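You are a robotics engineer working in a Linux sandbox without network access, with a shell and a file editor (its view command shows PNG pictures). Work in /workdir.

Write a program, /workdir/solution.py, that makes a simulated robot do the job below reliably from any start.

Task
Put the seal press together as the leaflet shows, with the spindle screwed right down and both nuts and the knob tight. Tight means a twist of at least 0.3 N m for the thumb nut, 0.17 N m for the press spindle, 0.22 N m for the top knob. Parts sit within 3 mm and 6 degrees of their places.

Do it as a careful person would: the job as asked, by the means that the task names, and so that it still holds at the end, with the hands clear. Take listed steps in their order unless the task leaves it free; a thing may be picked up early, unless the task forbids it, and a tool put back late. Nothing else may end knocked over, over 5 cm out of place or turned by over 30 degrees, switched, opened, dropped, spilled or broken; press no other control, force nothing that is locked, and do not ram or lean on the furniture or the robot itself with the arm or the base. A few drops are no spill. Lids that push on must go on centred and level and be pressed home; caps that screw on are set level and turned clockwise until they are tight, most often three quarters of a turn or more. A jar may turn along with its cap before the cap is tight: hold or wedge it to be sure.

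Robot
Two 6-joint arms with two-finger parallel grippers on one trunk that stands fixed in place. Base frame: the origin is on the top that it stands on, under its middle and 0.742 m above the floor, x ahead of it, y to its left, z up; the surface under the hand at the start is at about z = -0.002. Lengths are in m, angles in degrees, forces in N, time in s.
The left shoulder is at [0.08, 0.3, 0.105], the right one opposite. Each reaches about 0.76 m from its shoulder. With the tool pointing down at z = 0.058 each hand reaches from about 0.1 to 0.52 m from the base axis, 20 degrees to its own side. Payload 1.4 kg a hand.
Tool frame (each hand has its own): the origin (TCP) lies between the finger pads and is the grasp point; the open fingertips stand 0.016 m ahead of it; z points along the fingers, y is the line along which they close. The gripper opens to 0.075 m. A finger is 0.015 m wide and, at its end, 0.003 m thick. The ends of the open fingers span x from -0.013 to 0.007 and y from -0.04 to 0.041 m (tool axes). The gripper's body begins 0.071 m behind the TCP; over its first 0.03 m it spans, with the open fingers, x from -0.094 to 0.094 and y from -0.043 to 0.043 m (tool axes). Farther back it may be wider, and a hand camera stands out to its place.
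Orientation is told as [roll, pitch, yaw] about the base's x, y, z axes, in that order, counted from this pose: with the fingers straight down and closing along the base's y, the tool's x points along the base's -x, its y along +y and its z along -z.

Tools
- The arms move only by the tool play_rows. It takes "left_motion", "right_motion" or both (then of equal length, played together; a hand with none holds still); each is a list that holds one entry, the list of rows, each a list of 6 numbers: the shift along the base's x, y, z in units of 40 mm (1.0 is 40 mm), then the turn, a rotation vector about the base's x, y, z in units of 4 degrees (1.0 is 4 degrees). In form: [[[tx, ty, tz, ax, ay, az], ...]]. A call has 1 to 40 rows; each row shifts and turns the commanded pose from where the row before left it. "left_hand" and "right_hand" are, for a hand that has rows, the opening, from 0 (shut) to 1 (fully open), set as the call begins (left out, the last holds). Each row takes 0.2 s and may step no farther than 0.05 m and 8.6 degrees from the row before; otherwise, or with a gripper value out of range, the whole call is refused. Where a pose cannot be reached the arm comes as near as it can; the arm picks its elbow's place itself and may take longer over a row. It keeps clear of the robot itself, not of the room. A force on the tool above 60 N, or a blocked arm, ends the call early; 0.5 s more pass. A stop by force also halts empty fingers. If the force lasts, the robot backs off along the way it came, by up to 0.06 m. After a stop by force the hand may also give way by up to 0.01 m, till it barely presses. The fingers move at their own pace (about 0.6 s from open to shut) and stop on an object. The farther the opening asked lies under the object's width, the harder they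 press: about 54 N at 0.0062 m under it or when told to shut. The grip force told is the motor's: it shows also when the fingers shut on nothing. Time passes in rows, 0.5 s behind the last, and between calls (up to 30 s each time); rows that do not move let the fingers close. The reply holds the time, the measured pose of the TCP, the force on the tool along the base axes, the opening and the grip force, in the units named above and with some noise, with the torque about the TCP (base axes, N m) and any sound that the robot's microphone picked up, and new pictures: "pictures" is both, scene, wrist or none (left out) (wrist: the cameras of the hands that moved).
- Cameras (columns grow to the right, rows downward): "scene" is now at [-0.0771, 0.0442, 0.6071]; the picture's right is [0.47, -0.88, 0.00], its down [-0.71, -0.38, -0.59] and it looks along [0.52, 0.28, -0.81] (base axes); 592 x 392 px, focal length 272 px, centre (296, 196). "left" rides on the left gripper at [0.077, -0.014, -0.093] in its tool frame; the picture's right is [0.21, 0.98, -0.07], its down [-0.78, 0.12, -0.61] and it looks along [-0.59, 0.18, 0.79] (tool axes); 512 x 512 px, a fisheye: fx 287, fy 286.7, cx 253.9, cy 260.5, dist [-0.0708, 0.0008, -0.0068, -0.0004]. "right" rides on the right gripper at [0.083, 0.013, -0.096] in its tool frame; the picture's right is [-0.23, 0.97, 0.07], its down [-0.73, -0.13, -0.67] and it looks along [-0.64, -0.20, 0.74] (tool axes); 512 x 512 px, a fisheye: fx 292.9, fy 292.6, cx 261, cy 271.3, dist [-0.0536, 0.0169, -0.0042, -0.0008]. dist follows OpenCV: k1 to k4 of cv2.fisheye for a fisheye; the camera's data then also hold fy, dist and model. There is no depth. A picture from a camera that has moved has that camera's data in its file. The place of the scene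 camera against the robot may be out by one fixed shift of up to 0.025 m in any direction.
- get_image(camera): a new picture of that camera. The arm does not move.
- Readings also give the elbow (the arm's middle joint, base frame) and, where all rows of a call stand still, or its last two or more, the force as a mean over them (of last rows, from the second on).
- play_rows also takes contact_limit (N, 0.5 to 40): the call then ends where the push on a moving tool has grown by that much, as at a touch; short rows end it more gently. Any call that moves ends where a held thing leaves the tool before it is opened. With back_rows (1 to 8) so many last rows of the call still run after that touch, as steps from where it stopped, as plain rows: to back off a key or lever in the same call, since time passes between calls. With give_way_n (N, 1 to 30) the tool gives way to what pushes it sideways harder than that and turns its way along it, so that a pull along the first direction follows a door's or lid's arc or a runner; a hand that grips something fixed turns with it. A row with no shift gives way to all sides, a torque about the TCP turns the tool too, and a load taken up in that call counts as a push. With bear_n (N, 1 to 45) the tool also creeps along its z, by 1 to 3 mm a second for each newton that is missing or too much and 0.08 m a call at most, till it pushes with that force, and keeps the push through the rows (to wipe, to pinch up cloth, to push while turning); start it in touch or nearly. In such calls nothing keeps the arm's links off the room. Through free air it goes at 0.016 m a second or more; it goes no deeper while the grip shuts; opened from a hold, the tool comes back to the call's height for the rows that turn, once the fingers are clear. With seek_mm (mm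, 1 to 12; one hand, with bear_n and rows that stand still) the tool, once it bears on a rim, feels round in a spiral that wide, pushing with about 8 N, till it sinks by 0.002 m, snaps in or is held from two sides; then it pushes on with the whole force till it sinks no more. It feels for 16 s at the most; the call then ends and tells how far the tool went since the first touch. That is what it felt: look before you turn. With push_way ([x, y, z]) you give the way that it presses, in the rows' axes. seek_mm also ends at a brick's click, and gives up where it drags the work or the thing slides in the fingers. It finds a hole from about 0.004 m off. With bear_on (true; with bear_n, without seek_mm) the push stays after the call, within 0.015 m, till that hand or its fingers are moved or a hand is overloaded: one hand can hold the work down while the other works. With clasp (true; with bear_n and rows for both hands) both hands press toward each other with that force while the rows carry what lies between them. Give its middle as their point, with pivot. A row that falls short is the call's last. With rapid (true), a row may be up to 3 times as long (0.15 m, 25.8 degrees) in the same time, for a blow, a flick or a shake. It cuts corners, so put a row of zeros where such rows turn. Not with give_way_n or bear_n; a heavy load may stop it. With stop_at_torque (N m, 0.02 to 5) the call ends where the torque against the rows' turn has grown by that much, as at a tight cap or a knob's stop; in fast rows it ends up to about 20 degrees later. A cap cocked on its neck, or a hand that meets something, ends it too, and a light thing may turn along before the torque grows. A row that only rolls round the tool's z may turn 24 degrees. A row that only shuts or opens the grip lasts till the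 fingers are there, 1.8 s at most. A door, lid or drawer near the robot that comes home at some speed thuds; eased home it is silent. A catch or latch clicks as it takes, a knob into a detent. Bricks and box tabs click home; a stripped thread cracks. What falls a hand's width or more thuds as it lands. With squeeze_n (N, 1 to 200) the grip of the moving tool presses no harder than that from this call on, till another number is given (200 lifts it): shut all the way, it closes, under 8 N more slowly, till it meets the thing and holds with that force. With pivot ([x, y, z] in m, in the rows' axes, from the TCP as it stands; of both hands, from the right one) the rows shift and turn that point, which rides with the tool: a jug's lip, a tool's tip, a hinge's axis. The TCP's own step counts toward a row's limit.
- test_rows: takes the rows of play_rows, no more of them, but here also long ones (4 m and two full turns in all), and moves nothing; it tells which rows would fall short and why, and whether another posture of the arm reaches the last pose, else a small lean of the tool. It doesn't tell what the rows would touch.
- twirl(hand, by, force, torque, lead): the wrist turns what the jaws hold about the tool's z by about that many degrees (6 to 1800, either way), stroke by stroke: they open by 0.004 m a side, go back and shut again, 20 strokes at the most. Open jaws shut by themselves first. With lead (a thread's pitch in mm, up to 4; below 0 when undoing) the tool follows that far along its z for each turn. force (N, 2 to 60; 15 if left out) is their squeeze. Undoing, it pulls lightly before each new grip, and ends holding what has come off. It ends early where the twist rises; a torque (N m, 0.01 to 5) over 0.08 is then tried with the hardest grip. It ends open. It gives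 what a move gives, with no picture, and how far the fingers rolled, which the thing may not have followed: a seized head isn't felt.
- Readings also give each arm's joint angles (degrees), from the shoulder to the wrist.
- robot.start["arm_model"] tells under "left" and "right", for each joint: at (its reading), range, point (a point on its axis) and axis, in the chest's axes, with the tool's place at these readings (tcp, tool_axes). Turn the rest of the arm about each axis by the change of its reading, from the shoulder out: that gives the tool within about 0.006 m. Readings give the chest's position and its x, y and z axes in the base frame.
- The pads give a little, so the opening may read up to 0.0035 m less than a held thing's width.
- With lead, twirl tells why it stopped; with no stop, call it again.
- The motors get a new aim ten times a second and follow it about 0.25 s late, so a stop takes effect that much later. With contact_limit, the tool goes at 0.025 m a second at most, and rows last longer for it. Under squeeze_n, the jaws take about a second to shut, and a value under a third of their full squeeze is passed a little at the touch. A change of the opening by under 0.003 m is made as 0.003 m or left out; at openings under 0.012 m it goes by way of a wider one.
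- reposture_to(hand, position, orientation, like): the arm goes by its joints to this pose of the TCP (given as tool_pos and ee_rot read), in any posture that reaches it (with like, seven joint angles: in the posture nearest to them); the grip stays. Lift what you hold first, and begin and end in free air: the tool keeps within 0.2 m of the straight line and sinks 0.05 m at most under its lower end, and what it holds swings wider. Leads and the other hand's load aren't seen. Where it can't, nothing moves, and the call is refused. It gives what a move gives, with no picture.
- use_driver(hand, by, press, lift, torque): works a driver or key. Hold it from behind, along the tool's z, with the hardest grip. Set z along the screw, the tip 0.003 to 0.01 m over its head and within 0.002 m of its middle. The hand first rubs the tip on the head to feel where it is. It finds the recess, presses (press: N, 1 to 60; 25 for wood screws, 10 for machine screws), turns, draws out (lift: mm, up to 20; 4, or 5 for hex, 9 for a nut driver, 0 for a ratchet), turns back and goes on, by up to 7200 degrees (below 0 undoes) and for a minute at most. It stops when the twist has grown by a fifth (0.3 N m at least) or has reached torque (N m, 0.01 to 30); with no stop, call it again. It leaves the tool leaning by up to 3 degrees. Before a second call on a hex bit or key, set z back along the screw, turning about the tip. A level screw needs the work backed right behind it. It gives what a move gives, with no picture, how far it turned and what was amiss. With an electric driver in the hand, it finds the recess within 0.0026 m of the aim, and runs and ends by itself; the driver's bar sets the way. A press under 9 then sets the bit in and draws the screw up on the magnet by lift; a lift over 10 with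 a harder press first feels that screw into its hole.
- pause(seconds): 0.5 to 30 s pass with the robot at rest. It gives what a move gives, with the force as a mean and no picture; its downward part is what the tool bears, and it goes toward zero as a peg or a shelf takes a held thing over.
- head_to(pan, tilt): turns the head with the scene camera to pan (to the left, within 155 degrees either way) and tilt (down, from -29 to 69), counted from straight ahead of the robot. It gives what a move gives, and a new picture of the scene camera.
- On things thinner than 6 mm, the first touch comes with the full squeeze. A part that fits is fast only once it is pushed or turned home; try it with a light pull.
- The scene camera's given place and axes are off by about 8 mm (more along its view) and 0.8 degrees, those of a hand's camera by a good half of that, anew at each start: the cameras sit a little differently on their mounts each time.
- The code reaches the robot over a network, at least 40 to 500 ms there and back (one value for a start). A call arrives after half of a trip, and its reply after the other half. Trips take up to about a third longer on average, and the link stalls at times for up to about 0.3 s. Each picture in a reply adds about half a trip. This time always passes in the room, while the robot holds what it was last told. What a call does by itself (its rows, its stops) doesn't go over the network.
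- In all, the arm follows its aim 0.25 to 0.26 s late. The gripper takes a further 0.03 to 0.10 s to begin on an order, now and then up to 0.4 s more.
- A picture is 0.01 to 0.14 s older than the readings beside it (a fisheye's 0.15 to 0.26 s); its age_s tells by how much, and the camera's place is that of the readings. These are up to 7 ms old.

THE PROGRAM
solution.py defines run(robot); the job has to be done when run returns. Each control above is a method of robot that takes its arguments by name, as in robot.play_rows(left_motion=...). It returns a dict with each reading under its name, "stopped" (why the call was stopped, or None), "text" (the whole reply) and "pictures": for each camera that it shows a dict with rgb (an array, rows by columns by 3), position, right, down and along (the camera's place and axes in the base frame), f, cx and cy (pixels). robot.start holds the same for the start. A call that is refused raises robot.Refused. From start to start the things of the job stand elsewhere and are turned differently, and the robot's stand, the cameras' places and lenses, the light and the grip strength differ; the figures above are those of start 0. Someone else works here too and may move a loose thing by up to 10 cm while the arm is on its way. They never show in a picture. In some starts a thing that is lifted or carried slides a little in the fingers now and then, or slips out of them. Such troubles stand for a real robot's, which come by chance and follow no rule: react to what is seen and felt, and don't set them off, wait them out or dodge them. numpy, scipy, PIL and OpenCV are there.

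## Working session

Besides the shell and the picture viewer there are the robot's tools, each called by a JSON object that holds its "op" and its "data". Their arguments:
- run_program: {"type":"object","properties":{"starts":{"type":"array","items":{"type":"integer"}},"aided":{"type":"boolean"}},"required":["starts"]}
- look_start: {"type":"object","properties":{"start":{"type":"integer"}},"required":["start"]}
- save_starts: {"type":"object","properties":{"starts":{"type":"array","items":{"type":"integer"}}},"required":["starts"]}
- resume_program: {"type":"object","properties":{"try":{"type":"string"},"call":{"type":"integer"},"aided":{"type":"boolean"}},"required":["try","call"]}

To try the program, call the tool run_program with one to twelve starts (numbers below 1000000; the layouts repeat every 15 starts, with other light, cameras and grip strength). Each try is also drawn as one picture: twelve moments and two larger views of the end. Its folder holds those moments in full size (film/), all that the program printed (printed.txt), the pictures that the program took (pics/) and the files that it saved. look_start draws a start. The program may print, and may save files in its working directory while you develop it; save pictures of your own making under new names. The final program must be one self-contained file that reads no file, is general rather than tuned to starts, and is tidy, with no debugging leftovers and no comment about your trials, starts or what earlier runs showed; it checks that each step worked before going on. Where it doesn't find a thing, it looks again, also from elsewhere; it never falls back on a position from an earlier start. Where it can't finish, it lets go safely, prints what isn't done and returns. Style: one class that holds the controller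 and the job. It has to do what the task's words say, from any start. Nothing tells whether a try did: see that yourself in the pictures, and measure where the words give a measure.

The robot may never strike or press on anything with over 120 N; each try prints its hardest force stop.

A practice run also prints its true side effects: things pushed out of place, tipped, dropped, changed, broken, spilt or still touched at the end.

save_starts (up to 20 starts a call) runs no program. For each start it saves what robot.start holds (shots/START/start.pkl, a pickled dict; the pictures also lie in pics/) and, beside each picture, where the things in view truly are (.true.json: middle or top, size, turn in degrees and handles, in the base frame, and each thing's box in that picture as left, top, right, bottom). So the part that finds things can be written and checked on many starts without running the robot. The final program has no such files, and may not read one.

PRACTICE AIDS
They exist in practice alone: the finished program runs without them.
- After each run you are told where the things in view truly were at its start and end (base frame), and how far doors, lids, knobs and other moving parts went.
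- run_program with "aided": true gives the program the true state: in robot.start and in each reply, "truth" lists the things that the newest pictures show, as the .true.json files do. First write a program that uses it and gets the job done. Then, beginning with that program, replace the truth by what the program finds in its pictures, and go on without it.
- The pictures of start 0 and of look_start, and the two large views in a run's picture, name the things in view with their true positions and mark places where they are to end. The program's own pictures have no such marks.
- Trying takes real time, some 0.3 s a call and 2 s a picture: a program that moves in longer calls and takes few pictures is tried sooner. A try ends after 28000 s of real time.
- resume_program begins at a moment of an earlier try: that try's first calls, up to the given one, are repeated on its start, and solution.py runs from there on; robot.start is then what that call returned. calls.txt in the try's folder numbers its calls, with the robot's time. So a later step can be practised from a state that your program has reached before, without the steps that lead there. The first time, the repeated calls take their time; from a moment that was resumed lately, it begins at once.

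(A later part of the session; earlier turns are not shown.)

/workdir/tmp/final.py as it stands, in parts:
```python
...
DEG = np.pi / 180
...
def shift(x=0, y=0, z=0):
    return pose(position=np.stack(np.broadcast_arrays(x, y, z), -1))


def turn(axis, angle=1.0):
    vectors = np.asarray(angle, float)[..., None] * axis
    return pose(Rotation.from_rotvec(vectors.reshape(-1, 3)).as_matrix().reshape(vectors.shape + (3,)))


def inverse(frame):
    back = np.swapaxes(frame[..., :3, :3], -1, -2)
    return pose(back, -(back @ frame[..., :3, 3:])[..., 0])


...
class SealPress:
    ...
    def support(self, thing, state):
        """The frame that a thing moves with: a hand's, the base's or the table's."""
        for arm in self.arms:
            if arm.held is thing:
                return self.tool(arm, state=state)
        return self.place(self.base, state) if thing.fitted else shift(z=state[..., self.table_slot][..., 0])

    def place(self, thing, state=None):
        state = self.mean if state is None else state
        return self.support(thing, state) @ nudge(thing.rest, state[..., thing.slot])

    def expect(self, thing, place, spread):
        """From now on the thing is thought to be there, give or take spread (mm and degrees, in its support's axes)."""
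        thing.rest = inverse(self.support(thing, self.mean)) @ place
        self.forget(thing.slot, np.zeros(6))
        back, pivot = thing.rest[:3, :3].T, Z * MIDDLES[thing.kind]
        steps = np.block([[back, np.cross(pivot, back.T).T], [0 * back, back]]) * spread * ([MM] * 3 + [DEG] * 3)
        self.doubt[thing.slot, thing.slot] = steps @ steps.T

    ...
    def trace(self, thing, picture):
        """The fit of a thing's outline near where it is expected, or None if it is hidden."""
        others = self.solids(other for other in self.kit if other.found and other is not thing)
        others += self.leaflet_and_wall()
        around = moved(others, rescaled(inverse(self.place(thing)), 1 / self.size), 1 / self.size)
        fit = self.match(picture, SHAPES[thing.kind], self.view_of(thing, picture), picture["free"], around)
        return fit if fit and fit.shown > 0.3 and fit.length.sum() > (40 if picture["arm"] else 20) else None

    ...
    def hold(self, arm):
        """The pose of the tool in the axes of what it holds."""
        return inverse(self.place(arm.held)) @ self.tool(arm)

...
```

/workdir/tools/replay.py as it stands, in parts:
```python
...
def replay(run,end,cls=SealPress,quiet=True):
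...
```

```bash
cd /workdir && cat tools/dev.py tools/ed.py build.sh; cat tools/r.sh; cat tools/sd2.py tools/sd3.py
```

```text
# ================================================================ development only
import glob, json, os, pickle, sys, time, traceback
cv2.setNumThreads(1)
np.set_printoptions(suppress=True, linewidth=200, precision=2)
NAMES = {"counter die": "die", "spring sleeve": "sleeve", "die plate": "plate", "press bridge": "bridge", "thumb nut": "nut",
         "press spindle": "spindle", "fly arm": "fly arm", "top knob": "knob", "spindle block": "block"}
U6 = np.array([MM] * 3 + [DEG] * 3)


def shelve(index, reply):
    os.makedirs("my", exist_ok=True)
    for camera, p in reply["pictures"].items():
        if "rgb" in p:
            p["file"] = os.path.abspath(f"my/{index}_{camera}.png")
            cv2.imwrite(p["file"], p.pop("rgb")[..., ::-1])


class Dev(SealPress):
    out, log, depth = None, [], 0

    def say(self, *a):
        text = " ".join(map(str, a))
        text = text if "\n" in text else " ".join(text.replace("[ ", "[").replace(" ]", "]").replace(", ", " ").split()).replace("[ ", "[")
        print(f"[{len(Dev.log)} {self.reply.get('time', 0):.0f}s]" + " " * Dev.depth, text, file=Dev.out or sys.stdout, flush=True)

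    def call(self, name, **k):
        if Dev.out and Dev.log:
            shelve(len(Dev.log), Dev.log[-1][2])
        super().call(name, **k)
        r = self.reply
        Dev.log.append((name, k, r))
        if r["stopped"]:
            self.say("STOPPED", name, r["stopped"])
        extra = [l for l in r["text"].split("\n") if l.split(":")[0] not in self.robot.start["text"] and "joints allow" not in l and "mean force" not in l and l != r["stopped"] and "stops so far" not in l]
        if extra:
            self.say("TEXT", extra)
        if os.path.exists("/workdir/STOP"):
            raise KeyboardInterrupt

    def survey(self):
        if self.worker is None:
            super().survey()

    def learn(self, miss, noise, gate=np.inf):
        value, slopes = self.linearise(miss)
        self.surprise = value @ np.linalg.solve(slopes @ self.doubt @ slopes.T + noise, value)
        return super().learn(miss, noise, gate)

    def truth_of(self, thing):
        T = [t for t in self.reply.get("truth") or [] if NAMES.get(t["name"]) == thing.kind]
        if not T:
            return ""
        top = max(p.corners[:, 2].max() for p in SHAPES[thing.kind]) * self.size
        c = carry(self.place(thing), [0, 0, top / 2])
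        t = min(T, key=lambda t: norm(t["centre"] - c))
        return f"err {((c - t['centre']) / MM).round(1)} true {t['centre']} yaw {t['yaw']} tilt {t['tilt']}"

    def match(self, picture, shape, view, free, around=()):
        self.last_prior = view(self.mean)
        self.last_fit = super().match(picture, shape, view, free, around)
        return self.last_fit

    def sight_fingers(self, picture):
        super().sight_fingers(picture)
        self.say("fingers", self.last_fit and round(self.last_fit.score, 2), round(self.surprise), self.mean[picture["arm"].mount] / U6)

    def sight(self, thing, picture, *a, **k):
        self.surprise, self.last_fit = -1, None
        ok = super().sight(thing, picture, *a, **k)
        f = self.last_fit
        if f is not None:
            held = any(a.held is thing for a in self.arms)
            self.note(thing, picture, f, ok)
            self.say("see", thing.kind, "held" * held, "OK" if ok else "no", f"sc {f.score:.2f} sh {f.shown:.2f} len {f.length.sum():.0f} d {norm(f.frame[:3, 3]):.2f} chi {self.surprise:.0f}",
                     (gap(self.last_prior, f.frame) / U6).round(1), self.truth_of(thing))
        return ok

    def note(self, thing, picture, f, ok):
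        self.reply.setdefault("fits", []).append(dict(
            kind=thing.kind, ok=ok, frame=f.frame, prior=self.last_prior, score=f.score, pixels=f.pixels.astype(np.float32), support=(f.support / f.length).astype(np.float32),
            held=any(a.held is thing for a in self.arms), size=self.size, fitted=thing.fitted, camera=picture["arm"].hand if picture["arm"] else "scene", eye=self.camera(picture),
            free=cv2.imencode(".png", picture["free"])[1],
            around=[(o.kind, rescaled(inverse(self.place(thing)) @ self.place(o), 1 / self.size)) for o in self.things if o is not thing and o.found]))

    def status(self, thing, label=""):
        arm = self.worker
        T = inverse(self.place(self.base)) @ self.place(thing)
        self.say(label, f"w {arm.width / MM:.1f} F {self.reply[arm.hand + '_force']} M {self.reply[arm.hand + '_ft_torque']}",
                 f"part {(T[:3, 3] / self.mm).round(1)} lag {((arm.aim - arm.joints) / DEG).round(1)} roll {arm.joints[5] / DEG:.0f}", self.truth_of(thing).split("true")[-1])

    def report(self):
        m = self.mean
        B = self.place(self.base)
        self.say("k", round(self.size, 4), "table", m[self.table_slot] / MM, "base", B[:3, 3] / MM, round(heading(B[:, 0]) / DEG, 2))
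        for a in self.arms:
            if a.lessons:
                self.say(a.hand, "off", m[a.offset] / DEG, "shift", m[a.shift] / MM, "give", m[a.give][1:5] / DEG, "play", m[a.play] / DEG, "mount", m[a.mount] / U6)

    def mark(self, label, prefix="mark"):
        if not Dev.out:
            return
        state = {k: v for k, v in self.__dict__.items() if k not in ("robot", "reply", "last_fit")}
        key = (self.reply["time"], self.reply["left_tool_pos"], self.reply["right_tool_pos"])
        pickle.dump((key, state), open(f"{prefix}_{len(Dev.log):04d}_{label}.pkl", "wb"))
        prefix == "mark" and self.say("=== MARK", label, f"cpu {time.process_time():.0f} wall {time.time() - Dev.t0:.0f}")

    def resume(self):
        r = self.robot.start
        best = []
        for p in glob.glob("/workdir/runs/*_start%s/mark_*.pkl" % os.getcwd().split("start")[-1]):
            key, state = pickle.load(open(p, "rb"))
            best.append((abs(key[0] - r["time"]) * 1e-4 + norm(np.r_[key[1], key[2]] - np.r_[r["left_tool_pos"], r["right_tool_pos"]]), p))
        e, p = min(best)
        self.say("resumed", p, e)
        self.__dict__.update(pickle.load(open(p, "rb"))[1])
        for t in self.kit:
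            t.__dict__.setdefault("fallen", not t.found)
            t.__dict__.setdefault("trail", []), t.__dict__.setdefault("upended", False)
        self.__dict__.setdefault("snags", [])
        self.done = set(self.done)
        return p

    def step(self, kind, x):
        self.mark(kind.replace(" ", ""))
        self.report()
        if len(self.done) >= OPT.get("steps", 99):
            raise KeyboardInterrupt
        return super().step(kind, x)

    def judge(self, kind, picture, *a):
        merit, place, fit = super().judge(kind, picture, *a)
        if fit is not None and hasattr(fit, "colours") and fit.score > 0.45:
            self.say("see cand", kind, f"face {np.arccos(place[2, 2].clip(-1, 1)) / DEG:.0f} m {merit:.2f} sc {fit.score:.2f} col {fit.colours.min():.2f} sh {fit.shown:.2f} len {fit.length.sum():.0f}", (place[:3, 3] / MM).round())
        return merit, place, fit

    def welcome(self, thing, place, picture, fit):
        super().welcome(thing, place, picture, fit)
        self.note(thing, picture, fit, thing.found)
        self.say("FOUND", thing.kind, thing.found, f"face {np.arccos(place[2, 2].clip(-1, 1)) / DEG:.0f} sc {fit.score:.2f} col {fit.colours.min():.2f} len {fit.length.sum():.0f} chi {self.surprise:.0f}", (self.middle(thing) / MM).round(), self.truth_of(thing))

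    def discover(self, picture, things):
        self.mark("look", "look")
        super().discover(picture, things)
        if not all(t.found for t in things):
            self.say("not found", [t.kind for t in things if not t.found])

    def recover(self):
        self.say("!!! TROUBLE", sys.exc_info()[1], "@", ">".join(f.name for f in traceback.extract_tb(sys.exc_info()[2]) if f.name != "outer"))
        super().recover()
        self.mark("recovered")


def traced(name):
    inner = getattr(Dev, name)

    def outer(self, *a, **k):
        def short(v):
            if isinstance(v, Record):
                return getattr(v, "hand", None) or getattr(v, "kind", "rec")
            if isinstance(v, np.ndarray):
                return str((v[:3, 3] / MM).round(1)) if v.shape == (4, 4) else str((v / DEG).round()) if v.shape == (6,) else str(v.round(3)) if v.size < 6 else f"arr{v.shape}"
            if isinstance(v, (list, tuple)):
                return "(" + ",".join(map(short, v[:4])) + ")"
            return "pic" if isinstance(v, dict) else f"{v:.4f}" if isinstance(v, float) else "fn" if callable(v) else str(v)
        self.say(">", name, *map(short, a), *(f"{n}={short(v)}" for n, v in k.items()))
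        Dev.depth += 1
        try:
            result = inner(self, *a, **k)
        finally:
            Dev.depth -= 1
        arm = next((v for v in a if isinstance(v, Record) and hasattr(v, "hand")), self.worker)
        info = ""
        if arm:
            info = f"w {arm.width / MM:.1f} F {self.reply[arm.hand + '_force']} M {self.reply[arm.hand + '_ft_torque']} tcp {(self.tool(arm)[:3, 3] / MM).round(1)}"
            if arm.held:
                T = inverse(self.place(self.base)) @ self.place(arm.held)
                info += f" part {(T[:3, 3] / self.mm).round(1)} tilt {(T[:2, 2] / DEG).round(1)} yaw {heading(T[:, 0]) / DEG:.1f}"
        thing = arm and (arm.held or next((v for v in a if isinstance(v, Record) and hasattr(v, "kind")), None))
        self.say("<", name, short(result), info, self.truth_of(thing).split("true")[-1] if thing else "")
        return result
    setattr(Dev, name, outer)


OPT = {}
exec(open("/workdir/tools/opt.py").read())
for _name in OPT.get("trace", "").split():
    if hasattr(Dev, _name):
        traced(_name)


def run(robot):
    Dev.out, Dev.t0 = open("dev.txt", "w"), time.time()
    job = Dev.__new__(Dev)
    job.robot, job.reply = robot, robot.start
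    try:
        if robot.start["time"] > 1:
            job.resume()
        else:
            job.__init__(robot)
        if "experiment" in OPT:
            OPT["experiment"](job)
        else:
            job.work()
    except BaseException:
        job.say(traceback.format_exc())
        print(traceback.format_exc()[-300:])
    job.mark("end")
    for index, (name, k, r) in enumerate([("start", {}, robot.start)] + Dev.log):
        shelve(index, r)
    pickle.dump([("start", {}, robot.start)] + Dev.log, open("log.pkl", "wb"))
def sub(f,*pairs):
    p=f'/workdir/src/{f}' if '/' not in f else f'/workdir/{f}';s=open(p).read()
    for a,b in zip(pairs[::2],pairs[1::2]):
        assert s.count(a)==1,(f,s.count(a),a[:70]);s=s.replace(a,b)
    open(p,'w').write(s)
def meth(f,name,new):
    import re
    p=f'/workdir/src/{f}';s=open(p).read()
    m=re.search(r'^( *)def %s\(.*?(?=\n\n(?:\1(?:def |@|# ---)|\n))'%name,s+'\n\n\n',re.S|re.M);assert m,name
    open(p,'w').write(s[:m.start()]+new.strip('\n')+(s[m.end():] or '\n'))
#!/bin/bash
# build.sh [final]
cd /workdir
cat src/*.py > tmp/final.py
cat tmp/final.py tools/dev.py > tools/sol.py
if [ "$1" = final ]; then cp tmp/final.py solution.py; else cp tools/sol.py solution.py; fi
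cd tools && python3 -c "import sol"
#!/bin/bash
# r.sh run from to exclude width
awk -v a=$2 -v b=$3 '{n=substr($1,2)+0; if (n>=a && n<=b) print}' ../runs/$1/dev.txt | grep -Ev "${4:-zzzz}" | tr -s ' ' | cut -c1-${5:-190}
from sol import *
D=[o for o in pickle.load(open('../tmp/spindles.pkl','rb')) if abs(o['t']['tilt']-90)<15]
for o in D:
    c=carry(o['P'],Z*0.0334*o['f']['size']);o['e']=(c-o['t']['centre'])/MM;o['along']=o['e']@o['P'][:3,2]
def picture(o):
    p=dict(o['p']);rgb=cv2.imread(p['file'])[...,::-1].copy()
    rgb=cv2.convertScaleAbs(rgb,alpha=130/np.clip(np.percentile(rgb.mean(2),70),80,130))
    p.update(rgb=rgb,light=cv2.GaussianBlur((rgb/np.float32(160))**2.2,(0,0),0.7),free=cv2.imdecode(o['f']['free'],0),arm=True)
    return p
if __name__=='__main__':
    print(len(D),np.histogram([o['along'] for o in D],np.arange(-24,16,2)))
    for o in D:
        if o['along']<-6 or norm(o['e'])>14:print(o['run'].replace('_start',':'),o['i'],o['f']['held'],o['e'].round(),round(o['along']),round(o['f']['score'],2))
from sd2 import *
S=SHAPES['spindle'];FLIP=shift(z=0.0797)@turn(X,np.pi)
def best_fit(p,frame):
    marks=outline(S,inverse(frame)[:3,3]);rnd=np.random.default_rng(0);d=np.diag(np.square([1.5*MM]*3+[3*DEG]*3))
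    fits=[fit_outline(p,marks,nudge(frame,s),frame,4*d,(4,3,2),p['free']) for s in np.vstack([np.zeros(6),rnd.multivariate_normal(np.zeros(6),d,6)])]
    fits=list(filter(None,fits))
    return max(fits,key=lambda f:f.support.sum()*f.score) if fits else None
def sil(p,shape,frame,rim=0):
    m=np.ones(p['free'].shape,np.uint8)
    for part in shape:
        px=project(p,carry(frame,part.corners))
        cv2.fillConvexPoly(m,cv2.convexHull((px*16).round().astype(np.int32)),0,shift=4)
    m=1-m
    return cv2.dilate(m,np.ones((2*rim+1,)*2,np.uint8)) if rim else m
def feats(o):
    p=picture(o);F=[o['f']['frame'],o['f']['frame']@FLIP]
    around=[part for k,T in o['f']['around'] for part in moved(SHAPES[k],T)]
    free=blot(p['free'].copy(),p,around,F[0],1)
    tone=np.log(p['light']+0.03)
    g=norm(cv2.morphologyEx(tone,cv2.MORPH_GRADIENT,np.ones((3,3))))
    res=[]
    for a,b in (F,F[::-1]):
        f=best_fit(p,a)
        own=(sil(p,S[1:2],a,0)&(1-sil(p,S,b,2))&free)>0
        res.append([f.score if f else 0,own.sum(),g[own].mean() if own.any() else 0,np.median(g[own]) if own.any() else 0])
    ring=(sil(p,S,F[0],25)&(1-sil(p,S,F[0],8))&(1-sil(p,S,F[1],8))&free)>0
    return np.r_[np.ravel(res),np.median(g[ring]) if ring.any() else 0]
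if __name__=='__main__':
    R=np.array([feats(o) for o in D]);np.save('../tmp/sdR.npy',R)
```

```bash
cd /workdir && sed -n 35,86p src/20_shapes.py; cat src/30_fit.py; cat tools/opt.py; cat tools/replay.py; cat tools/show.py
```

```text
def box(paint, length, width, low, high, x=0, y=0, spacing=2.2):
    return solid(paint, list(product((x - length / 2, x + length / 2), (y - width / 2, y + width / 2), (low, high))),
                 spacing)


def moved(shape, frame, size=1.0):
    grown = frame @ np.diag([size, size, size, 1])
    result = []
    for part in shape:
        normals = part.planes[:, :3] @ frame[:3, :3].T
        result.append(Record(paint=part.paint, corners=carry(grown, part.corners), middle=carry(grown, part.middle),
                             planes=np.c_[normals, size * part.planes[:, 3] - normals @ frame[:3, 3]],
                             radius=size * part.radius, points=carry(grown, part.points),
                             runs=part.runs @ grown[:3, :3].T, faces=part.faces))
    return result


def finger(side):
    cuts = [[(x, side * y, z) for x in (6.5, back) for y in (inner, outer)] for z, back, inner, outer in
            ((13.6, -5.5, -0.17, 2.87), (-12.3, -28.2, 0.54, 7.5), (-55.3, -68.6, 4, 25.4), (-66, -68.6, 4, 25.4))]
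    return [solid("finger", cuts[0] + cuts[1]), solid("finger", cuts[1] + cuts[2] + cuts[3])]


POSTS = (-62, 62)
BALL = [(15 * np.sin(a), 12 - 14.9 * np.cos(a)) for a in (np.arange(8) + 0.5) * np.pi / 8]
FINGERS = {side: finger(side) for side in (-1, 1)}
SHAPES = {
    "base": [box("green", 219.8, 89.6, 0.7, 14.7),
             disc("steel", 27.9, 21.9, sides=36), disc("green", 20.7, 22, sides=36),
             *(disc("steel", 5.4, 19.2, x, y, 12) for x in (-98.1, 98.1) for y in (-32.1, 32.1)),
             *(lathe("steel", [(6.9, 22), (6.9, 83.7), (5.9, 84.7)], x, sides=16) for x in POSTS),
             *(lathe("steel", [(3.9, 84.7), (3.9, 108.1), (3.1, 108.9)], x, sides=16) for x in POSTS)],
    "die": [lathe("copper", [(19.5, 0), (20, 1), (20, 17.2), (19.2, 18)], sides=32)],
    "sleeve": [lathe("red", [(12.5, 0), (12.5, 34)]), disc("hole", 7.5, 34)],
    "plate": [box("polish", 156, 41.6, 14.2, 28.3), lathe("black", [(10.9, 28.3), (10.9, 34)]),
              lathe("brass", [(19.8, 0), (19.8, 14.2)]),
              *(disc("hole", 7.8, z, x) for x in POSTS for z in (14.2, 28.3))],
    "bridge": [box("green", 156, 35.7, 0, 18.1), lathe("brass", [(14.9, 18.1), (14.9, 22.3)]), disc("hole", 8.6, 22.3),
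               disc("hole", 8.6, 0), *(disc("hole", 4.8, z, x, sides=12) for x in POSTS for z in (0, 18.1))],
    "nut": [lathe("brass", [(13.5, 5.3), (14.2, 6), (14.2, 15.3), (13.5, 16)], sides=32),
            lathe("brass", [(8, 0), (8, 5.3)]), disc("hole", 4.2, 0, sides=12)],
    "spindle": [lathe("steel", [(15.1, 29.8), (15.8, 30.5), (15.8, 49.2), (15.1, 49.9)], sides=32),
                lathe("thread", [(7.3, 0), (7.3, 29.8)], sides=16), box("square", 11.3, 11.3, 49.9, 58.4),
                lathe("square", [(3.8, 58.4), (3.8, 66.2), (3.2, 66.8)], sides=16)],
    "fly arm": [box("black", 146, 15.8, 0, 9.8), box("black", 25.9, 25.9, 0, 9.9),
                *(lathe("brass", BALL, x, sides=18) for x in (-82, 82))],
    "knob": [lathe("black", [(10, 10.6), (14.4, 11.8), (14.4, 23), (13.4, 24.6), (6, 28)]),
             lathe("black", [(9.8, 0), (9.8, 10.6)])],
    "block": [box("wood", 60, 60, 0, 35.4)],
}
PALE = ("steel", "thread", "square", "polish", "wood")  # paints that may look much like the table
ROUND = ("die", "sleeve", "nut", "knob", "spindle")


# ---------------------------------------------------------------- fitting outlines

def cast(shape, eye, ways):
    """How far each ray goes, and which solid it meets first (-1 for none)."""
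    depth, which = np.full(len(ways), np.inf), np.full(len(ways), -1)
    for index, part in enumerate(shape):
        towards = part.middle - eye
        near = np.flatnonzero(towards @ towards - (ways @ towards) ** 2 < part.radius ** 2)
        if len(near):
            slope = ways[near] @ part.planes[:, :3].T + 1e-12
            reach = -(part.planes[:, :3] @ eye + part.planes[:, 3]) / slope
            enter = np.where(slope < 0, reach, 0).max(1)
            hit = (enter < np.where(slope > 0, reach, np.inf).min(1)) & (enter < depth[near])
            depth[near[hit]], which[near[hit]] = enter[hit], index
    return depth, which


def outline(shape, eye, around=()):
    """Visible points where the paint changes, with the outline's run, its outward way and the contrast to expect."""
    rims = []
    for index, part in enumerate(shape):
        front = (part.planes[:, :3] @ eye + part.planes[:, 3] > 0)[part.faces]
        rim = front[:, 0] != front[:, 1]
        rims.append((part.points[rim], part.runs[rim], np.full(rim.sum(), index)))
    points, runs, owner = map(np.concatenate, zip(*rims))
    outward = unit(np.cross(runs, points - eye))
    outward *= np.sign(((points - np.array([part.middle for part in shape])[owner]) * outward).sum(1))[:, None]
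    sights = np.vstack([points + 0.4 * MM * outward, points - 0.2 * MM * outward]) - eye
    depth, which = (values.reshape(2, -1) for values in cast([*shape, *around], eye, unit(sights)))
    paints = np.array([part.paint for part in [*shape, *around]] + [""])
    seen = (depth[0] > norm(points - eye) - 1.2 * MM) & (paints[which[0]] != paints[owner]) & (which[1] == owner)
    return points[seen], runs[seen], outward[seen], np.where(np.isin(paints[owner[seen]], PALE), 5, 9)


def unshaded(colours, ground):
    """Stresses what a shadow on that ground can't explain."""
    ground = unit(ground)
    return 2.2 * colours - 1.4 * ground * (colours * ground).sum(-1, keepdims=True)


def find_edges(picture, marks, frame, reach, free):
    """For each point of an outline, the likeliest edge in the picture within reach (pixels)."""
    points, runs, outward, contrast = marks
    if len(points) < 6:
        return None
    pixels, ahead, beside = project(picture, carry(frame, [points, points + runs / 10, points + 0.1 * MM * outward]))
    along = unit(ahead - pixels)
    across = along[:, ::-1] * [1, -1]
    gain = ((beside - pixels) * across).sum(1) / (0.1 * MM)
    length = np.minimum(10 * norm(ahead - pixels), 4)
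    keep = (sample(free, pixels[None])[0] > 0) & (length > 0.15)
    if keep.sum() < 6:
        return None
    shown = length[keep].sum() / length.sum()
    points, outward, contrast, pixels, along, across, gain, length = (
        values[keep] for values in (points, outward, contrast, pixels, along, across, gain, length))
    steps = np.arange(-np.ceil(reach) - 1.5, np.ceil(reach) + 1.6, 0.5)
    line = pixels[:, None] + steps[:, None] * across[:, None]
    profile = sum(sample(picture["light"], line + side * along[:, None]) for side in (-1, 0, 1)) / 3
    behind = np.where(gain[:, None] > 0, profile[:, -4:].mean(1), profile[:, :4].mean(1))[:, None]
    slope = norm(unshaded(profile[:, 2:] - profile[:, :-2], behind))
    tone = unshaded(160 * np.sqrt(profile + 0.01), np.sqrt(behind + 0.01))
    peak = (slope[:, 1:-1] >= slope[:, :-2]) & (slope[:, 1:-1] > slope[:, 2:]) & (sample(free, line)[:, 2:-2] > 0)
    strength = norm(tone[:, 3:-1] - tone[:, 1:-3]) * peak
    steps = steps[2:-2]
    rows, best = np.arange(len(pixels)), (strength ** 0.7 * np.exp(-(steps / reach) ** 2)).argmax(1)
    before, top, after = (slope[rows, best + step] for step in range(3))
    offset = steps[best] + np.clip(0.25 * (before - after) / np.minimum(before - 2 * top + after, -1e-9), -0.25, 0.25)
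    return Record(pixels=pixels, across=across, length=length, shown=shown, offset=offset,
                  weight=length * np.clip(strength[rows, best] / contrast - 0.35, 0, 1),
                  slopes=np.c_[outward, np.cross(points, outward)] * gain[:, None])


def fit_outline(picture, marks, start, prior, doubt, reaches, free):
    """Moves an outline onto the picture's edges. Poses are in the camera's axes; doubt is the prior's covariance.
    The score is the share of the outline that shows; it has to show in every direction."""
    belief = np.linalg.inv(doubt)
    frame, edges = start, None
    for reach in reaches:
        edges = find_edges(picture, marks, frame, reach, free)
        if edges is None:
            return None
        pull = belief @ gap(prior, frame)
        edges.miss = edges.offset
        for width in np.linspace(reach / 2, max(reach / 6, 0.45), 5):
            weight = edges.weight / 3 / (1 + (edges.miss / width) ** 2 / 2) ** 2 / max(width, 1.0) ** 2
            edges.knowledge = edges.slopes.T @ (edges.slopes * weight[:, None])
            step = np.linalg.solve(edges.knowledge + belief, edges.slopes.T @ (weight * edges.offset) - pull)
            edges.miss = edges.offset - edges.slopes @ step
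        frame = nudge(frame, step)
    edges.frame = frame
    edges.support = edges.weight * np.exp(-edges.miss ** 2 / 2)
    facing = (edges.across @ turn(Z, np.arange(12) * 15 * DEG)[:, :2, 0].T) ** 4
    weakest = ((edges.support @ facing + 2) / (edges.length @ facing + 2)).min()
    edges.score = min(edges.support.sum() / edges.length.sum(), 1.5 * weakest)
    return edges


def square_vote(picture, frame):
    """A complex number whose angle is four times the turn of the spindle's square against that frame."""
    tone, square, vote = np.sqrt(picture["light"]), SHAPES["spindle"][2], 0
    for spin in np.arange(30) * 3 * DEG:
        turned = frame @ turn(Z, spin)
        eye = inverse(turned)[:3, 3]
        seen = cast(SHAPES["spindle"], eye, unit(square.points - eye))[0] > norm(square.points - eye) - 0.5 * MM
        pixels, ahead = project(picture, carry(turned, [square.points[seen], (square.points + square.runs)[seen]]))
        along = unit(ahead - pixels)[:, None]
        line = pixels[:, None] + np.arange(-2, 3)[:, None] * along[..., ::-1] * [1, -1]
        before, after = sample(tone, line - along), sample(tone, line + along)
        sharpness = norm(np.diff(before + after, axis=1)).max(1) - norm(after - before).max(1)
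        vote += max(sharpness.mean(), 0) ** 2 * np.exp(4j * spin)
    return vote


def blot(mask, picture, shape, frame, rim=3):
    """Clears a shape, given in the camera's axes, and a rim round it out of a mask."""
    for part in shape:
        points = carry(frame, np.vstack([part.corners, part.points[::3]]))
        points = unit(points[points[:, 2] > 0.005])
        if len(points) > 2:
            ring = points[cv2.convexHull(np.float32(points[:, :2] / points[:, 2:]), returnPoints=False).ravel()]
            ring = np.linspace(ring, np.roll(ring, -1, 0), 8, axis=1).reshape(-1, 3)
            pixels = [project(picture, ring).round().astype(np.int32)]
            cv2.polylines(cv2.fillPoly(mask, pixels, 0), pixels, True, 0, 2 * rim)
    return mask
OPT.update(trace="locate make_ready take seize put_down shove turn_over staging drag bring set_on seize_again uncover hover pass_gate push_home start_thread is_fast screw_down tighten height_on_seat let_go")
# replays a logged run from its last mark before a call; stops when that call has returned
from sol import *
from show import load,rgb
class Stop(BaseException):pass
class Tape:
    class Refused(Exception):pass
    def __init__(s,L,i,end):s.L,s.i,s.end,s.start,s.worst=L,i,end,L[0][2],0
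    def go(s,**k):
        if s.i>=s.end:raise Stop
        s.i+=1;n,a,r=s.L[s.i];r=dict(r,fits=[])
        for h in HANDS:
            if h+'_motion' in k:
                x,y=np.array(k[h+'_motion']),np.array(a.get(h+'_motion',[]));s.worst=max(s.worst,np.abs(x-y).max() if x.shape==y.shape else 99)
        for p in r['pictures'].values():rgb(p)
        return r
    play_rows=head_to=go
_L={}
def replay(run,end,cls=SealPress,quiet=True):
    if run not in _L:_L.clear();_L[run]=load(run)
    f=max(f for f in glob.glob(f'/workdir/runs/{run}/mark_*.pkl') if int(f.split('_')[-2])<end);i=int(f.split('_')[-2])
    j=cls.__new__(cls);j.__dict__.update(pickle.load(open(f,'rb'))[1]);j.done=set(j.done)
    j.robot=Tape(_L[run],i,end);j.reply=_L[run][i][2]
    try:
        while j.open_steps():j.step(*j.open_steps()[0])
    except Stop:pass
    return j
class AtLoad(SealPress):
    def sight_load(s,arm,p):
        if s.robot.i>=s.robot.end:s.pic=p;s.arm=arm;raise Stop
        super().sight_load(arm,p)
# show.py run "[ids]" [zoom=1] [crop x,y,w,h or -] [cols] [overlay=1]
import sys,pickle,cv2,numpy as np,glob
from mont import montage
def load(run):
    L=pickle.load(open(glob.glob(f'/workdir/runs/{run}*/log.pkl')[0] if not glob.glob(f'/workdir/runs/{run}/log.pkl') else f'/workdir/runs/{run}/log.pkl','rb'))
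    return L
def rgb(p):
    if 'rgb' not in p:p['rgb']=cv2.imdecode(p['png'],1) if 'png' in p else cv2.imread(p['file'])[...,::-1].copy()
    return p['rgb']
def draw(r,c,z=1,box=None,overlay=True):
    p=r['pictures'][c];im=np.ascontiguousarray(rgb(p)[...,::-1]);x,y,w,h=box or (0,0,im.shape[1],im.shape[0])
    im=cv2.resize(im[y:y+h,x:x+w],None,fx=z,fy=z,interpolation=cv2.INTER_CUBIC);im=(255*(im/255.)**0.75).astype(np.uint8)
    for f in r.get('fits',[]) if overlay else []:
        if f['camera']!=c:continue
        for uv,s in zip(f['pixels'],f['support']):
            u,v=((uv-[x,y]+.5)*z-.5).round().astype(int);cv2.circle(im,(int(u),int(v)),int(z>1.5),(0,255,0) if s>.5 and f['ok'] else (0,255,255) if s>.5 else (255,0,255),-1)
    return im
if __name__=='__main__':
    a=sys.argv+[None]*6;L=load(a[1]);ims=[]
    for i in eval(a[2]):
        for c in L[i][2]['pictures']:
            im=draw(L[i][2],c,float(a[3] or 1),eval(a[4]) if a[4] and a[4]!='-' else None,a[6]!='0');cv2.putText(im,f'{i}{c[0]}',(2,20),0,0.7,(0,255,255),2);ims.append(im)
    montage(ims,'/workdir/tmp/a.png',int(a[5] or 3))
```

```bash
cd /workdir/tools && grep -n "MARK" ../runs/046_start116/dev.txt | cut -c1-100; ./r.sh 046_start116 640 760 "see (base|die|sleeve|plate|bridge|nut|fly|knob|block)|> |< (lower|sink|settle)" 200 | head -90
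```

```text
111:[13 34s] === MARK die cpu 12 wall 51
163:[87 126s] === MARK sleeve cpu 20 wall 179
223:[141 203s] === MARK sleeve cpu 27 wall 280
291:[264 360s] === MARK plate cpu 36 wall 469
343:[405 521s] === MARK bridge cpu 44 wall 660
390:[441 580s] === MARK nut cpu 51 wall 741
461:[523 762s] === MARK nut cpu 58 wall 938
546:[647 988s] === MARK spindle cpu 70 wall 1204
737:[836 1349s] === MARK flyarm cpu 105 wall 1629
846:[947 1482s] === MARK knob cpu 115 wall 1760
922:[1082 1746s] === MARK end cpu 127 wall 2069
[644 984s] TEXT ["right hand out of reach approached as far as the arm can: row 1 (row 1: the arm can't take that pose from this posture; short by 0.0 m and 6.0 degrees)"]
[644 984s] < tighten (0.1745,True) w 40.5 F [-2.8 -2.8 -2.2] M [0.0 0.01 -0.02] tcp [292.1 -92.1 123.6] [0.289 -0.091 0.114] yaw 8.0 tilt 0
[645 985s] < screw_down None w 40.5 F [0.5 0.1 -1.6] M [-0.01 -0.05 -0.04] tcp [294. -89. 158.] [0.289 -0.091 0.114] yaw 8.0 tilt 0
[647 988s] < height_on_seat -0.0008 w 75.1 F [3.0 2.3 2.0] M [-0.03 0.05 0.06] tcp [290.9 -93.5 182.] [0.289 -0.091 0.114] yaw 8.0 tilt 0
[647 988s] === MARK spindle cpu 70 wall 1204
[647 988s] k 1.0392 table [0.39] base [341.06 -133.04 -0.31] 138.98
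[647 988s] right off [-0.09 -0.14 0.05 -1.59 -1.84 4.86] shift [-6.04 1.63 -0.9] give [0.01 -0.02 0.34 1.1] play [-0.03 -0.01 0. 0.02 0.02 0.02] mount [3.69 -4.37 0.85 0.56 0.2 -0.2]
[647 988s] < height_on_seat None w 75.1 F [3.0 2.3 2.0] M [-0.03 0.05 0.06] tcp [290.9 -93.5 182.] [0.596 -0.141 0.016] yaw 15.0 tilt 90
[649 991s] see cand spindle face 90 m 15.78 sc 0.60 col 0.43 sh 1.00 len 202 [631. -148. 17.]
[649 991s] see cand spindle face 90 m 12.42 sc 0.63 col 0.40 sh 1.00 len 195 [545. -148. 17.]
[649 991s] see cand spindle face 90 m 0.00 sc 0.50 col 0.51 sh 1.00 len 225 [602. -154. 17.]
[649 991s] see cand spindle face 90 m 0.00 sc 0.48 col 0.65 sh 1.00 len 211 [518. -142. 17.]
[649 991s] see cand spindle face 90 m 13.52 sc 0.64 col 0.41 sh 1.00 len 199 [570. -146. 17.]
[649 991s] see cand spindle face 90 m 15.56 sc 0.59 col 0.43 sh 1.00 len 202 [654. -134. 17.]
[649 991s] FOUND spindle True face 90 sc 0.60 col 0.43 len 202 chi 1 [600. -142. 18.] err [11.8 0. 1.6] true [0.596 -0.141 0.016] yaw 15.0 tilt 90
[651 998s] see cand spindle face 90 m 13.90 sc 0.64 col 0.49 sh 1.00 len 262 [562. -162. 17.]
[651 998s] see cand spindle face 90 m 16.05 sc 0.58 col 0.54 sh 1.00 len 274 [630. -110. 17.]
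[651 998s] see cand spindle face 90 m 0.00 sc 0.50 col 0.58 sh 1.00 len 283 [622. -150. 17.]
[651 998s] see cand spindle face 90 m 12.98 sc 0.61 col 0.49 sh 1.00 len 272 [538. -162. 17.]
[651 998s] see cand spindle face 90 m 14.39 sc 0.67 col 0.51 sh 1.00 len 248 [579. -139. 17.]
[651 998s] see cand spindle face 90 m 14.95 sc 0.56 col 0.48 sh 1.00 len 266 [661. -117. 17.]
[651 998s] FOUND spindle True face 90 sc 0.58 col 0.54 len 274 chi 9 [599. -146. 19.] err [10. -2. 2.9] true [0.596 -0.141 0.016] yaw 15.0 tilt 90
[651 998s] < locate None w 75.1 F [-5.9 -3.0 -1.9] M [0.02 0.06 -0.02] tcp [554.3 -152.5 106.3] [0.596 -0.141 0.016] yaw 15.0 tilt 90
[651 998s] < staging (right,[-4.3 -0. 45.1],[383.6 -308. 16.9]) w 75.1 F [-5.9 -3.0 -1.9] M [0.02 0.06 -0.02] tcp [554.3 -152.5 106.3] [0.596 -0.141 0.016] yaw 15.0 tilt 90
[653 1007s] see spindle OK sc 0.52 sh 1.00 len 322 d 0.19 chi 6 [3.1 -1.9 -5. -0.1 -0.7 1.] err [12.3 -0.4 1.2] true [0.596 -0.141 0.016] yaw 15.0 tilt 90
[668 1025s] see spindle OK sc 0.58 sh 1.00 len 322 d 0.19 chi 14 [1. 3.6 -1.8 5.2 -0.9 -0.3] err [13.7 0.3 1.1] true [0.596 -0.141 0.016] yaw 15.0 tilt 90
[670 1028s] see spindle OK sc 0.63 sh 1.00 len 345 d 0.18 chi 13 [1.4 3.3 -0.6 4.4 -1.1 -0.2] err [14.6 0.5 0.8] true [0.596 -0.141 0.016] yaw 15.0 tilt 90
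[674 1032s] < seize None w 32.0 F [-9.5 -3.2 1.0] M [-0.03 -0.03 0.03] tcp [603.5 -141.2 21.9] part [-217.3 -193.7 15.6] tilt [30.5 48.5] yaw 62.5 [0.598 -0.14 0.016] yaw -25.0 tilt 90
[676 1035s] see spindle held no sc 0.53 sh 0.72 len 262 d 0.16 chi -1 [-1.1 1.2 -0.3 2.3 0.9 0.2] err [12.8 0.8 2.4] true [0.584 -0.144 0.041] yaw 13.0 tilt 91
[676 1035s] see spindle held no sc 0.58 sh 0.71 len 261 d 0.16 chi -1 [1.9 1.5 2.7 3.6 -5.1 0.2] err [12.8 0.8 2.4] true [0.584 -0.144 0.041] yaw 13.0 tilt 91
[676 1035s] see spindle held no sc 0.54 sh 0.72 len 269 d 0.16 chi -1 [-3. 1. -1.2 1.4 4.4 1.2] err [12.8 0.8 2.4] true [0.584 -0.144 0.041] yaw 13.0 tilt 91
[676 1035s] see spindle held OK sc 0.53 sh 0.72 len 262 d 0.16 chi 7 [-1.1 1.2 -0.3 2.3 0.9 0.2] err [12.9 1.4 2.9] true [0.584 -0.144 0.041] yaw 13.0 tilt 91
[676 1035s] < take None w 32.0 F [2.2 0.0 -3.4] M [0.02 -0.04 0.03] tcp [590.2 -145.2 48.6] part [-210.2 -182.7 41.4] tilt [31.1 48.1] yaw 62.2 [0.584 -0.144 0.041] yaw 13.0 tilt 91
[700 1062s] < hover None w 32.0 F [0.3 1.0 0.5] M [-0.01 0.09 -0.07] tcp [342.1 -308.1 29.4] part [-141.5 99.5 24.2] tilt [43.5 37.3] yaw 11.4 [0.339 -0.307 0.025] yaw -157.0 tilt 89
[708 1070s] < let_go None w 43.9 F [-0.2 -0.4 -2.6] M [-0.02 -0.07 -0.04] tcp [353. -306.4 62.8]
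[708 1070s] < put_down None w 43.9 F [-0.2 -0.4 -2.6] M [-0.02 -0.07 -0.04] tcp [353. -306.4 62.8]
[710 1073s] see cand spindle face 90 m 17.78 sc 0.69 col 0.48 sh 1.00 len 291 [317. -316. 17.]
[710 1073s] see cand spindle face 90 m 13.64 sc 0.57 col 0.30 sh 1.00 len 289 [403. -316. 17.]
[710 1073s] see cand spindle face 90 m 11.89 sc 0.53 col 0.34 sh 1.00 len 292 [377. -319. 17.]
[710 1073s] see cand spindle face 90 m 17.77 sc 0.69 col 0.48 sh 1.00 len 292 [295. -297. 17.]
[710 1073s] FOUND spindle True face 90 sc 0.69 col 0.48 len 291 chi 2 [356. -316. 17.] err [0.8 -1.1 0.8] true [0.347 -0.315 0.016] yaw -90.0 tilt 90
[712 1080s] see cand spindle face 90 m 18.43 sc 0.69 col 0.49 sh 1.00 len 301 [317. -316. 17.]
[712 1080s] see cand spindle face 90 m 12.63 sc 0.54 col 0.30 sh 1.00 len 301 [403. -316. 17.]
[712 1080s] see cand spindle face 90 m 12.84 sc 0.55 col 0.30 sh 1.00 len 302 [374. -322. 17.]
[712 1080s] see cand spindle face 90 m 18.52 sc 0.69 col 0.49 sh 1.00 len 301 [290. -310. 17.]
[712 1080s] FOUND spindle True face 90 sc 0.69 col 0.49 len 301 chi 1 [356. -316. 16.] err [1.1 -1.3 0.4] true [0.347 -0.315 0.016] yaw -90.0 tilt 90
[712 1080s] < locate None w 74.8 F [3.0 0.3 0.3] M [0.03 0.04 -0.03] tcp [350.5 -316.4 106.1] [0.347 -0.315 0.016] yaw -90.0 tilt 90
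[712 1080s] < staging (right,[-5. -0. 42.6],[369.5 -296.4 16.7]) w 74.8 F [3.0 0.3 0.3] M [0.03 0.04 -0.03] tcp [350.5 -316.4 106.1] [0.347 -0.315 0.016] yaw -90.0 tilt 90
[714 1087s] see spindle OK sc 0.65 sh 1.00 len 299 d 0.18 chi 0 [1.6 -0.1 0.3 0. -0.3 -0.7] err [1.1 -1.2 0.1] true [0.347 -0.315 0.016] yaw -90.0 tilt 90
[717 1091s] see spindle OK sc 0.65 sh 1.00 len 385 d 0.13 chi 1 [1. -0.3 0.2 -0.1 0.9 0.1] err [1.2 -1.3 -0.5] true [0.347 -0.315 0.016] yaw -90.0 tilt 90
[719 1094s] see spindle OK sc 0.59 sh 1.00 len 402 d 0.12 chi 1 [-1. 0.6 -1.6 0.6 0.2 0.1] err [0.1 -1.1 -0.2] true [0.347 -0.315 0.016] yaw -90.0 tilt 90
[723 1098s] < seize None w 31.6 F [-4.4 -0.1 1.3] M [0.07 -0.03 0.04] tcp [354.8 -316.3 20.3] part [-94. 150.3 15.8] tilt [-44.1 -36.6] yaw 38.7 [0.347 -0.315 0.016] yaw -90.0 tilt 90
[725 1100s] see spindle held OK sc 0.70 sh 0.73 len 312 d 0.10 chi 7 [-0.8 0.2 0.6 0.4 2.5 -0.1] err [0.7 -0.6 -0.3] true [0.348 -0.314 0.051] yaw -91.0 tilt 90
[725 1100s] < take None w 31.6 F [-0.1 -1.0 -2.9] M [0.04 -0.06 0.05] tcp [355.9 -314.8 55.6] part [-94.1 148.1 49.6] tilt [-44.3 -36.4] yaw 37.1 [0.348 -0.314 0.051] yaw -91.0 tilt 90
[727 1106s] < hover None w 31.6 F [-1.4 0.1 -0.3] M [0.07 0.02 0.03] tcp [392.1 -332.2 30.8] part [-124.5 99.1 25.2] tilt [-54.1 18.9] yaw -75.9 [0.387 -0.325 0.026] yaw -150.0 tilt 90
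[737 1115s] < let_go None w 43.5 F [0.3 -0.1 -2.5] M [-0.05 -0.04 0.04] tcp [393.4 -331.8 57.6]
[737 1115s] < put_down None w 43.5 F [0.3 -0.1 -2.5] M [-0.05 -0.04 0.04] tcp [393.4 -331.8 57.6]
[739 1119s] see cand spindle face 90 m 19.65 sc 0.64 col 0.71 sh 1.00 len 267 [405. -357. 17.]
[739 1119s] see cand spindle face 90 m 16.97 sc 0.63 col 0.66 sh 1.00 len 278 [363. -283. 17.]
[739 1119s] see cand spindle face 90 m 16.92 sc 0.63 col 0.66 sh 1.00 len 276 [384. -301. 17.]
[739 1119s] see cand spindle face 90 m 0.00 sc 0.48 col 0.18 sh 1.00 len 274 [416. -379. 17.]
[739 1119s] see cand spindle face 90 m 16.79 sc 0.58 col 0.71 sh 1.00 len 280 [397. -333. 17.]
[739 1119s] FOUND spindle True face 90 sc 0.64 col 0.71 len 267 chi 24 [382. -314. 13.] err [-1.8 5.6 -2.8] true [0.388 -0.326 0.016] yaw -149.0 tilt 90
[741 1126s] see cand spindle face 90 m 13.51 sc 0.57 col 0.55 sh 1.00 len 290 [405. -361. 17.]
[741 1126s] see cand spindle face 90 m 18.24 sc 0.65 col 0.65 sh 1.00 len 288 [363. -287. 17.]
[741 1126s] see cand spindle face 90 m 17.76 sc 0.63 col 0.66 sh 1.00 len 273 [379. -307. 17.]
[741 1126s] see cand spindle face 90 m 10.75 sc 0.53 col 0.26 sh 1.00 len 275 [421. -381. 17.]
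[741 1126s] see cand spindle face 90 m 0.00 sc 0.49 col 0.21 sh 1.00 len 286 [380. -339. 17.]
[741 1126s] FOUND spindle True face 90 sc 0.65 col 0.65 len 288 chi 1 [394. -333. 16.] err [2.2 -0.2 -0.1] true [0.388 -0.326 0.016] yaw -149.0 tilt 90
[743 1134s] see cand spindle face 90 m 22.55 sc 0.75 col 0.70 sh 1.00 len 301 [371. -295. 17.]
[743 1134s] see cand spindle face 90 m 17.79 sc 0.62 col 0.46 sh 1.00 len 287 [413. -369. 17.]
[743 1134s] see cand spindle face 90 m 16.06 sc 0.58 col 0.38 sh 1.00 len 304 [395. -349. 17.]
[743 1134s] see cand spindle face 90 m 22.46 sc 0.74 col 0.70 sh 1.00 len 302 [373. -267. 17.]
[743 1134s] FOUND spindle True face 90 sc 0.75 col 0.70 len 301 chi 0 [393. -334. 17.] err [0.6 -0.7 0.9] true [0.388 -0.326 0.016] yaw -149.0 tilt 90
[743 1134s] < locate None w 75.1 F [1.5 -0.3 0.2] M [0.06 -0.04 0.04] tcp [394.3 -335.1 106.5] [0.388 -0.326 0.016] yaw -149.0 tilt 90
[743 1134s] < make_ready [-4.6 -0. 44.5] w 75.1 F [1.5 -0.3 0.2] M [0.06 -0.04 0.04] tcp [394.3 -335.1 106.5] [0.388 -0.326 0.016] yaw -149.0 tilt 90
[746 1143s] see spindle OK sc 0.64 sh 1.00 len 366 d 0.15 chi 1 [1.2 -0.7 -1.2 -0. 0.3 -0.1] err [-0.2 -0.1 0.5] true [0.388 -0.326 0.016] yaw -149.0 tilt 90
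[748 1146s] see spindle OK sc 0.66 sh 1.00 len 387 d 0.14 chi 0 [-0.5 -0.1 -0.5 -0.3 -0.4 -0.1] err [-0.4 0.3 0.7] true [0.388 -0.326 0.016] yaw -149.0 tilt 90
[752 1150s] < seize None w 31.6 F [-4.6 1.0 -0.7] M [0.08 0.03 0.02] tcp [394.9 -334.8 19.3] part [-124. 98. 16.6] tilt [-54.2 18.7] yaw -72.2 [0.39 -0.326 0.016] yaw -150.0 tilt 90
[754 1153s] see spindle held OK sc 0.71 sh 0.74 len 300 d 0.12 chi 7 [1.4 -0.4 1.7 -0.3 -0.2 -0.1] err [0.3 -1.1 1.3] true [0.398 -0.335 0.047] yaw -151.0 tilt 89
[754 1153s] < take None w 31.6 F [1.9 0.4 -2.0] M [0.04 -0.05 -0.04] tcp [403.3 -344.7 51.4] part [-137.6 100.7 46.4] tilt [-54.3 18.4] yaw -164.9 [0.398 -0.335 0.047] yaw -151.0 tilt 89
[757 1161s] see spindle held OK sc 0.76 sh 0.74 len 300 d 0.12 chi 1 [1. -0.1 0.3 0.1 0.1 0.2] err [2.9 -1. -0.9] true [0.342 -0.132 0.159] yaw -133.0 tilt 1
[757 1161s] < bring [-0.8 -0.3 79.] w 31.6 F [0.8 1.8 0.4] M [0.0 0.09 -0.06] tcp [341.8 -133.8 168.2] part [-2.7 -3.5 119.5] tilt [0.4 0.9] yaw -119.9 [0.342 -0.132 0.159] yaw -133.0 tilt 1
[759 1164s] see spindle held OK sc 0.76 sh 0.74 len 300 d 0.12 chi 0 [0.7 -0.1 0.1 0.2 0.2 0.1] err [2.5 -1.2 0.] true [0.341 -0.132 0.148] yaw -134.0 tilt 0
```

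```bash
cd /workdir/tools && ls ../runs | sed 's/_.*//' | uniq -c | tail -12; df -h /workdir | tail -1; for r in ../runs/04[0-6]_*; do [ -f $r/dev.txt ] && grep -q "see spindle held.*tilt \(8\|9\)[0-9]" $r/dev.txt && echo -n "$(basename $r) "; done; echo
cat > sd6.py <<'E'
from replay import *
class J(SealPress):
    def sight_load(s,arm,p):
        t=arm.held
        if t.kind=='spindle':
            keep=(s.mean.copy(),s.doubt.copy(),t.rest);place=s.place(t);sc=[]
            for flip in (np.eye(4),shift(z=79.7*s.mm)@turn(X,np.pi)):
                s.expect(t,place@flip,(2,1,2,1,3,1));f=s.trace(t,p);sc+=[f.score if f else 0,f.support.sum() if f else 0]
            print(RUN,s.robot.i,'tilt',round(np.arccos(-s.hold(arm)[2,2])/DEG*np.sign((inverse(s.hold(arm)))[0,2])),'up',round(place[2,2],1),np.round(sc,2),'diff',round(sc[0]-sc[2],2),flush=True)
            s.mean,s.doubt,t.rest=keep
        super().sight_load(arm,p)
for RUN in sys.argv[1:]:
    ids=[int(l.split()[0][1:]) for l in open(f'../runs/{RUN}/dev.txt') if 'see spindle held' in l]
    marks=sorted(int(f.split('_')[-2]) for f in glob.glob(f'../runs/{RUN}/mark_*.pkl'))
    ends={}
    for i in ids:ends[max(m for m in marks if m<i)]=i
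    for e in ends.values():
        try:replay(RUN,e,J)
        except Exception as x:print(RUN,'err',repr(x)[:80])
E
```

```text
     12 035
     12 036
      1 037
      1 038
      1 039
      1 040
      1 041
     12 042
     12 043
      1 044
     12 045
     12 046
/dev/vda        252G   19G   63G  23% /
042_start101 042_start89 042_start91 042_start92 042_start93 042_start97 042_start99 043_start102 043_start103 043_start104 043_start106 043_start107 043_start108 043_start112 043_start114 046_start116 046_start119 046_start121 046_start129 046_start131 046_start132 046_start133 046_start134 046_start136 
```

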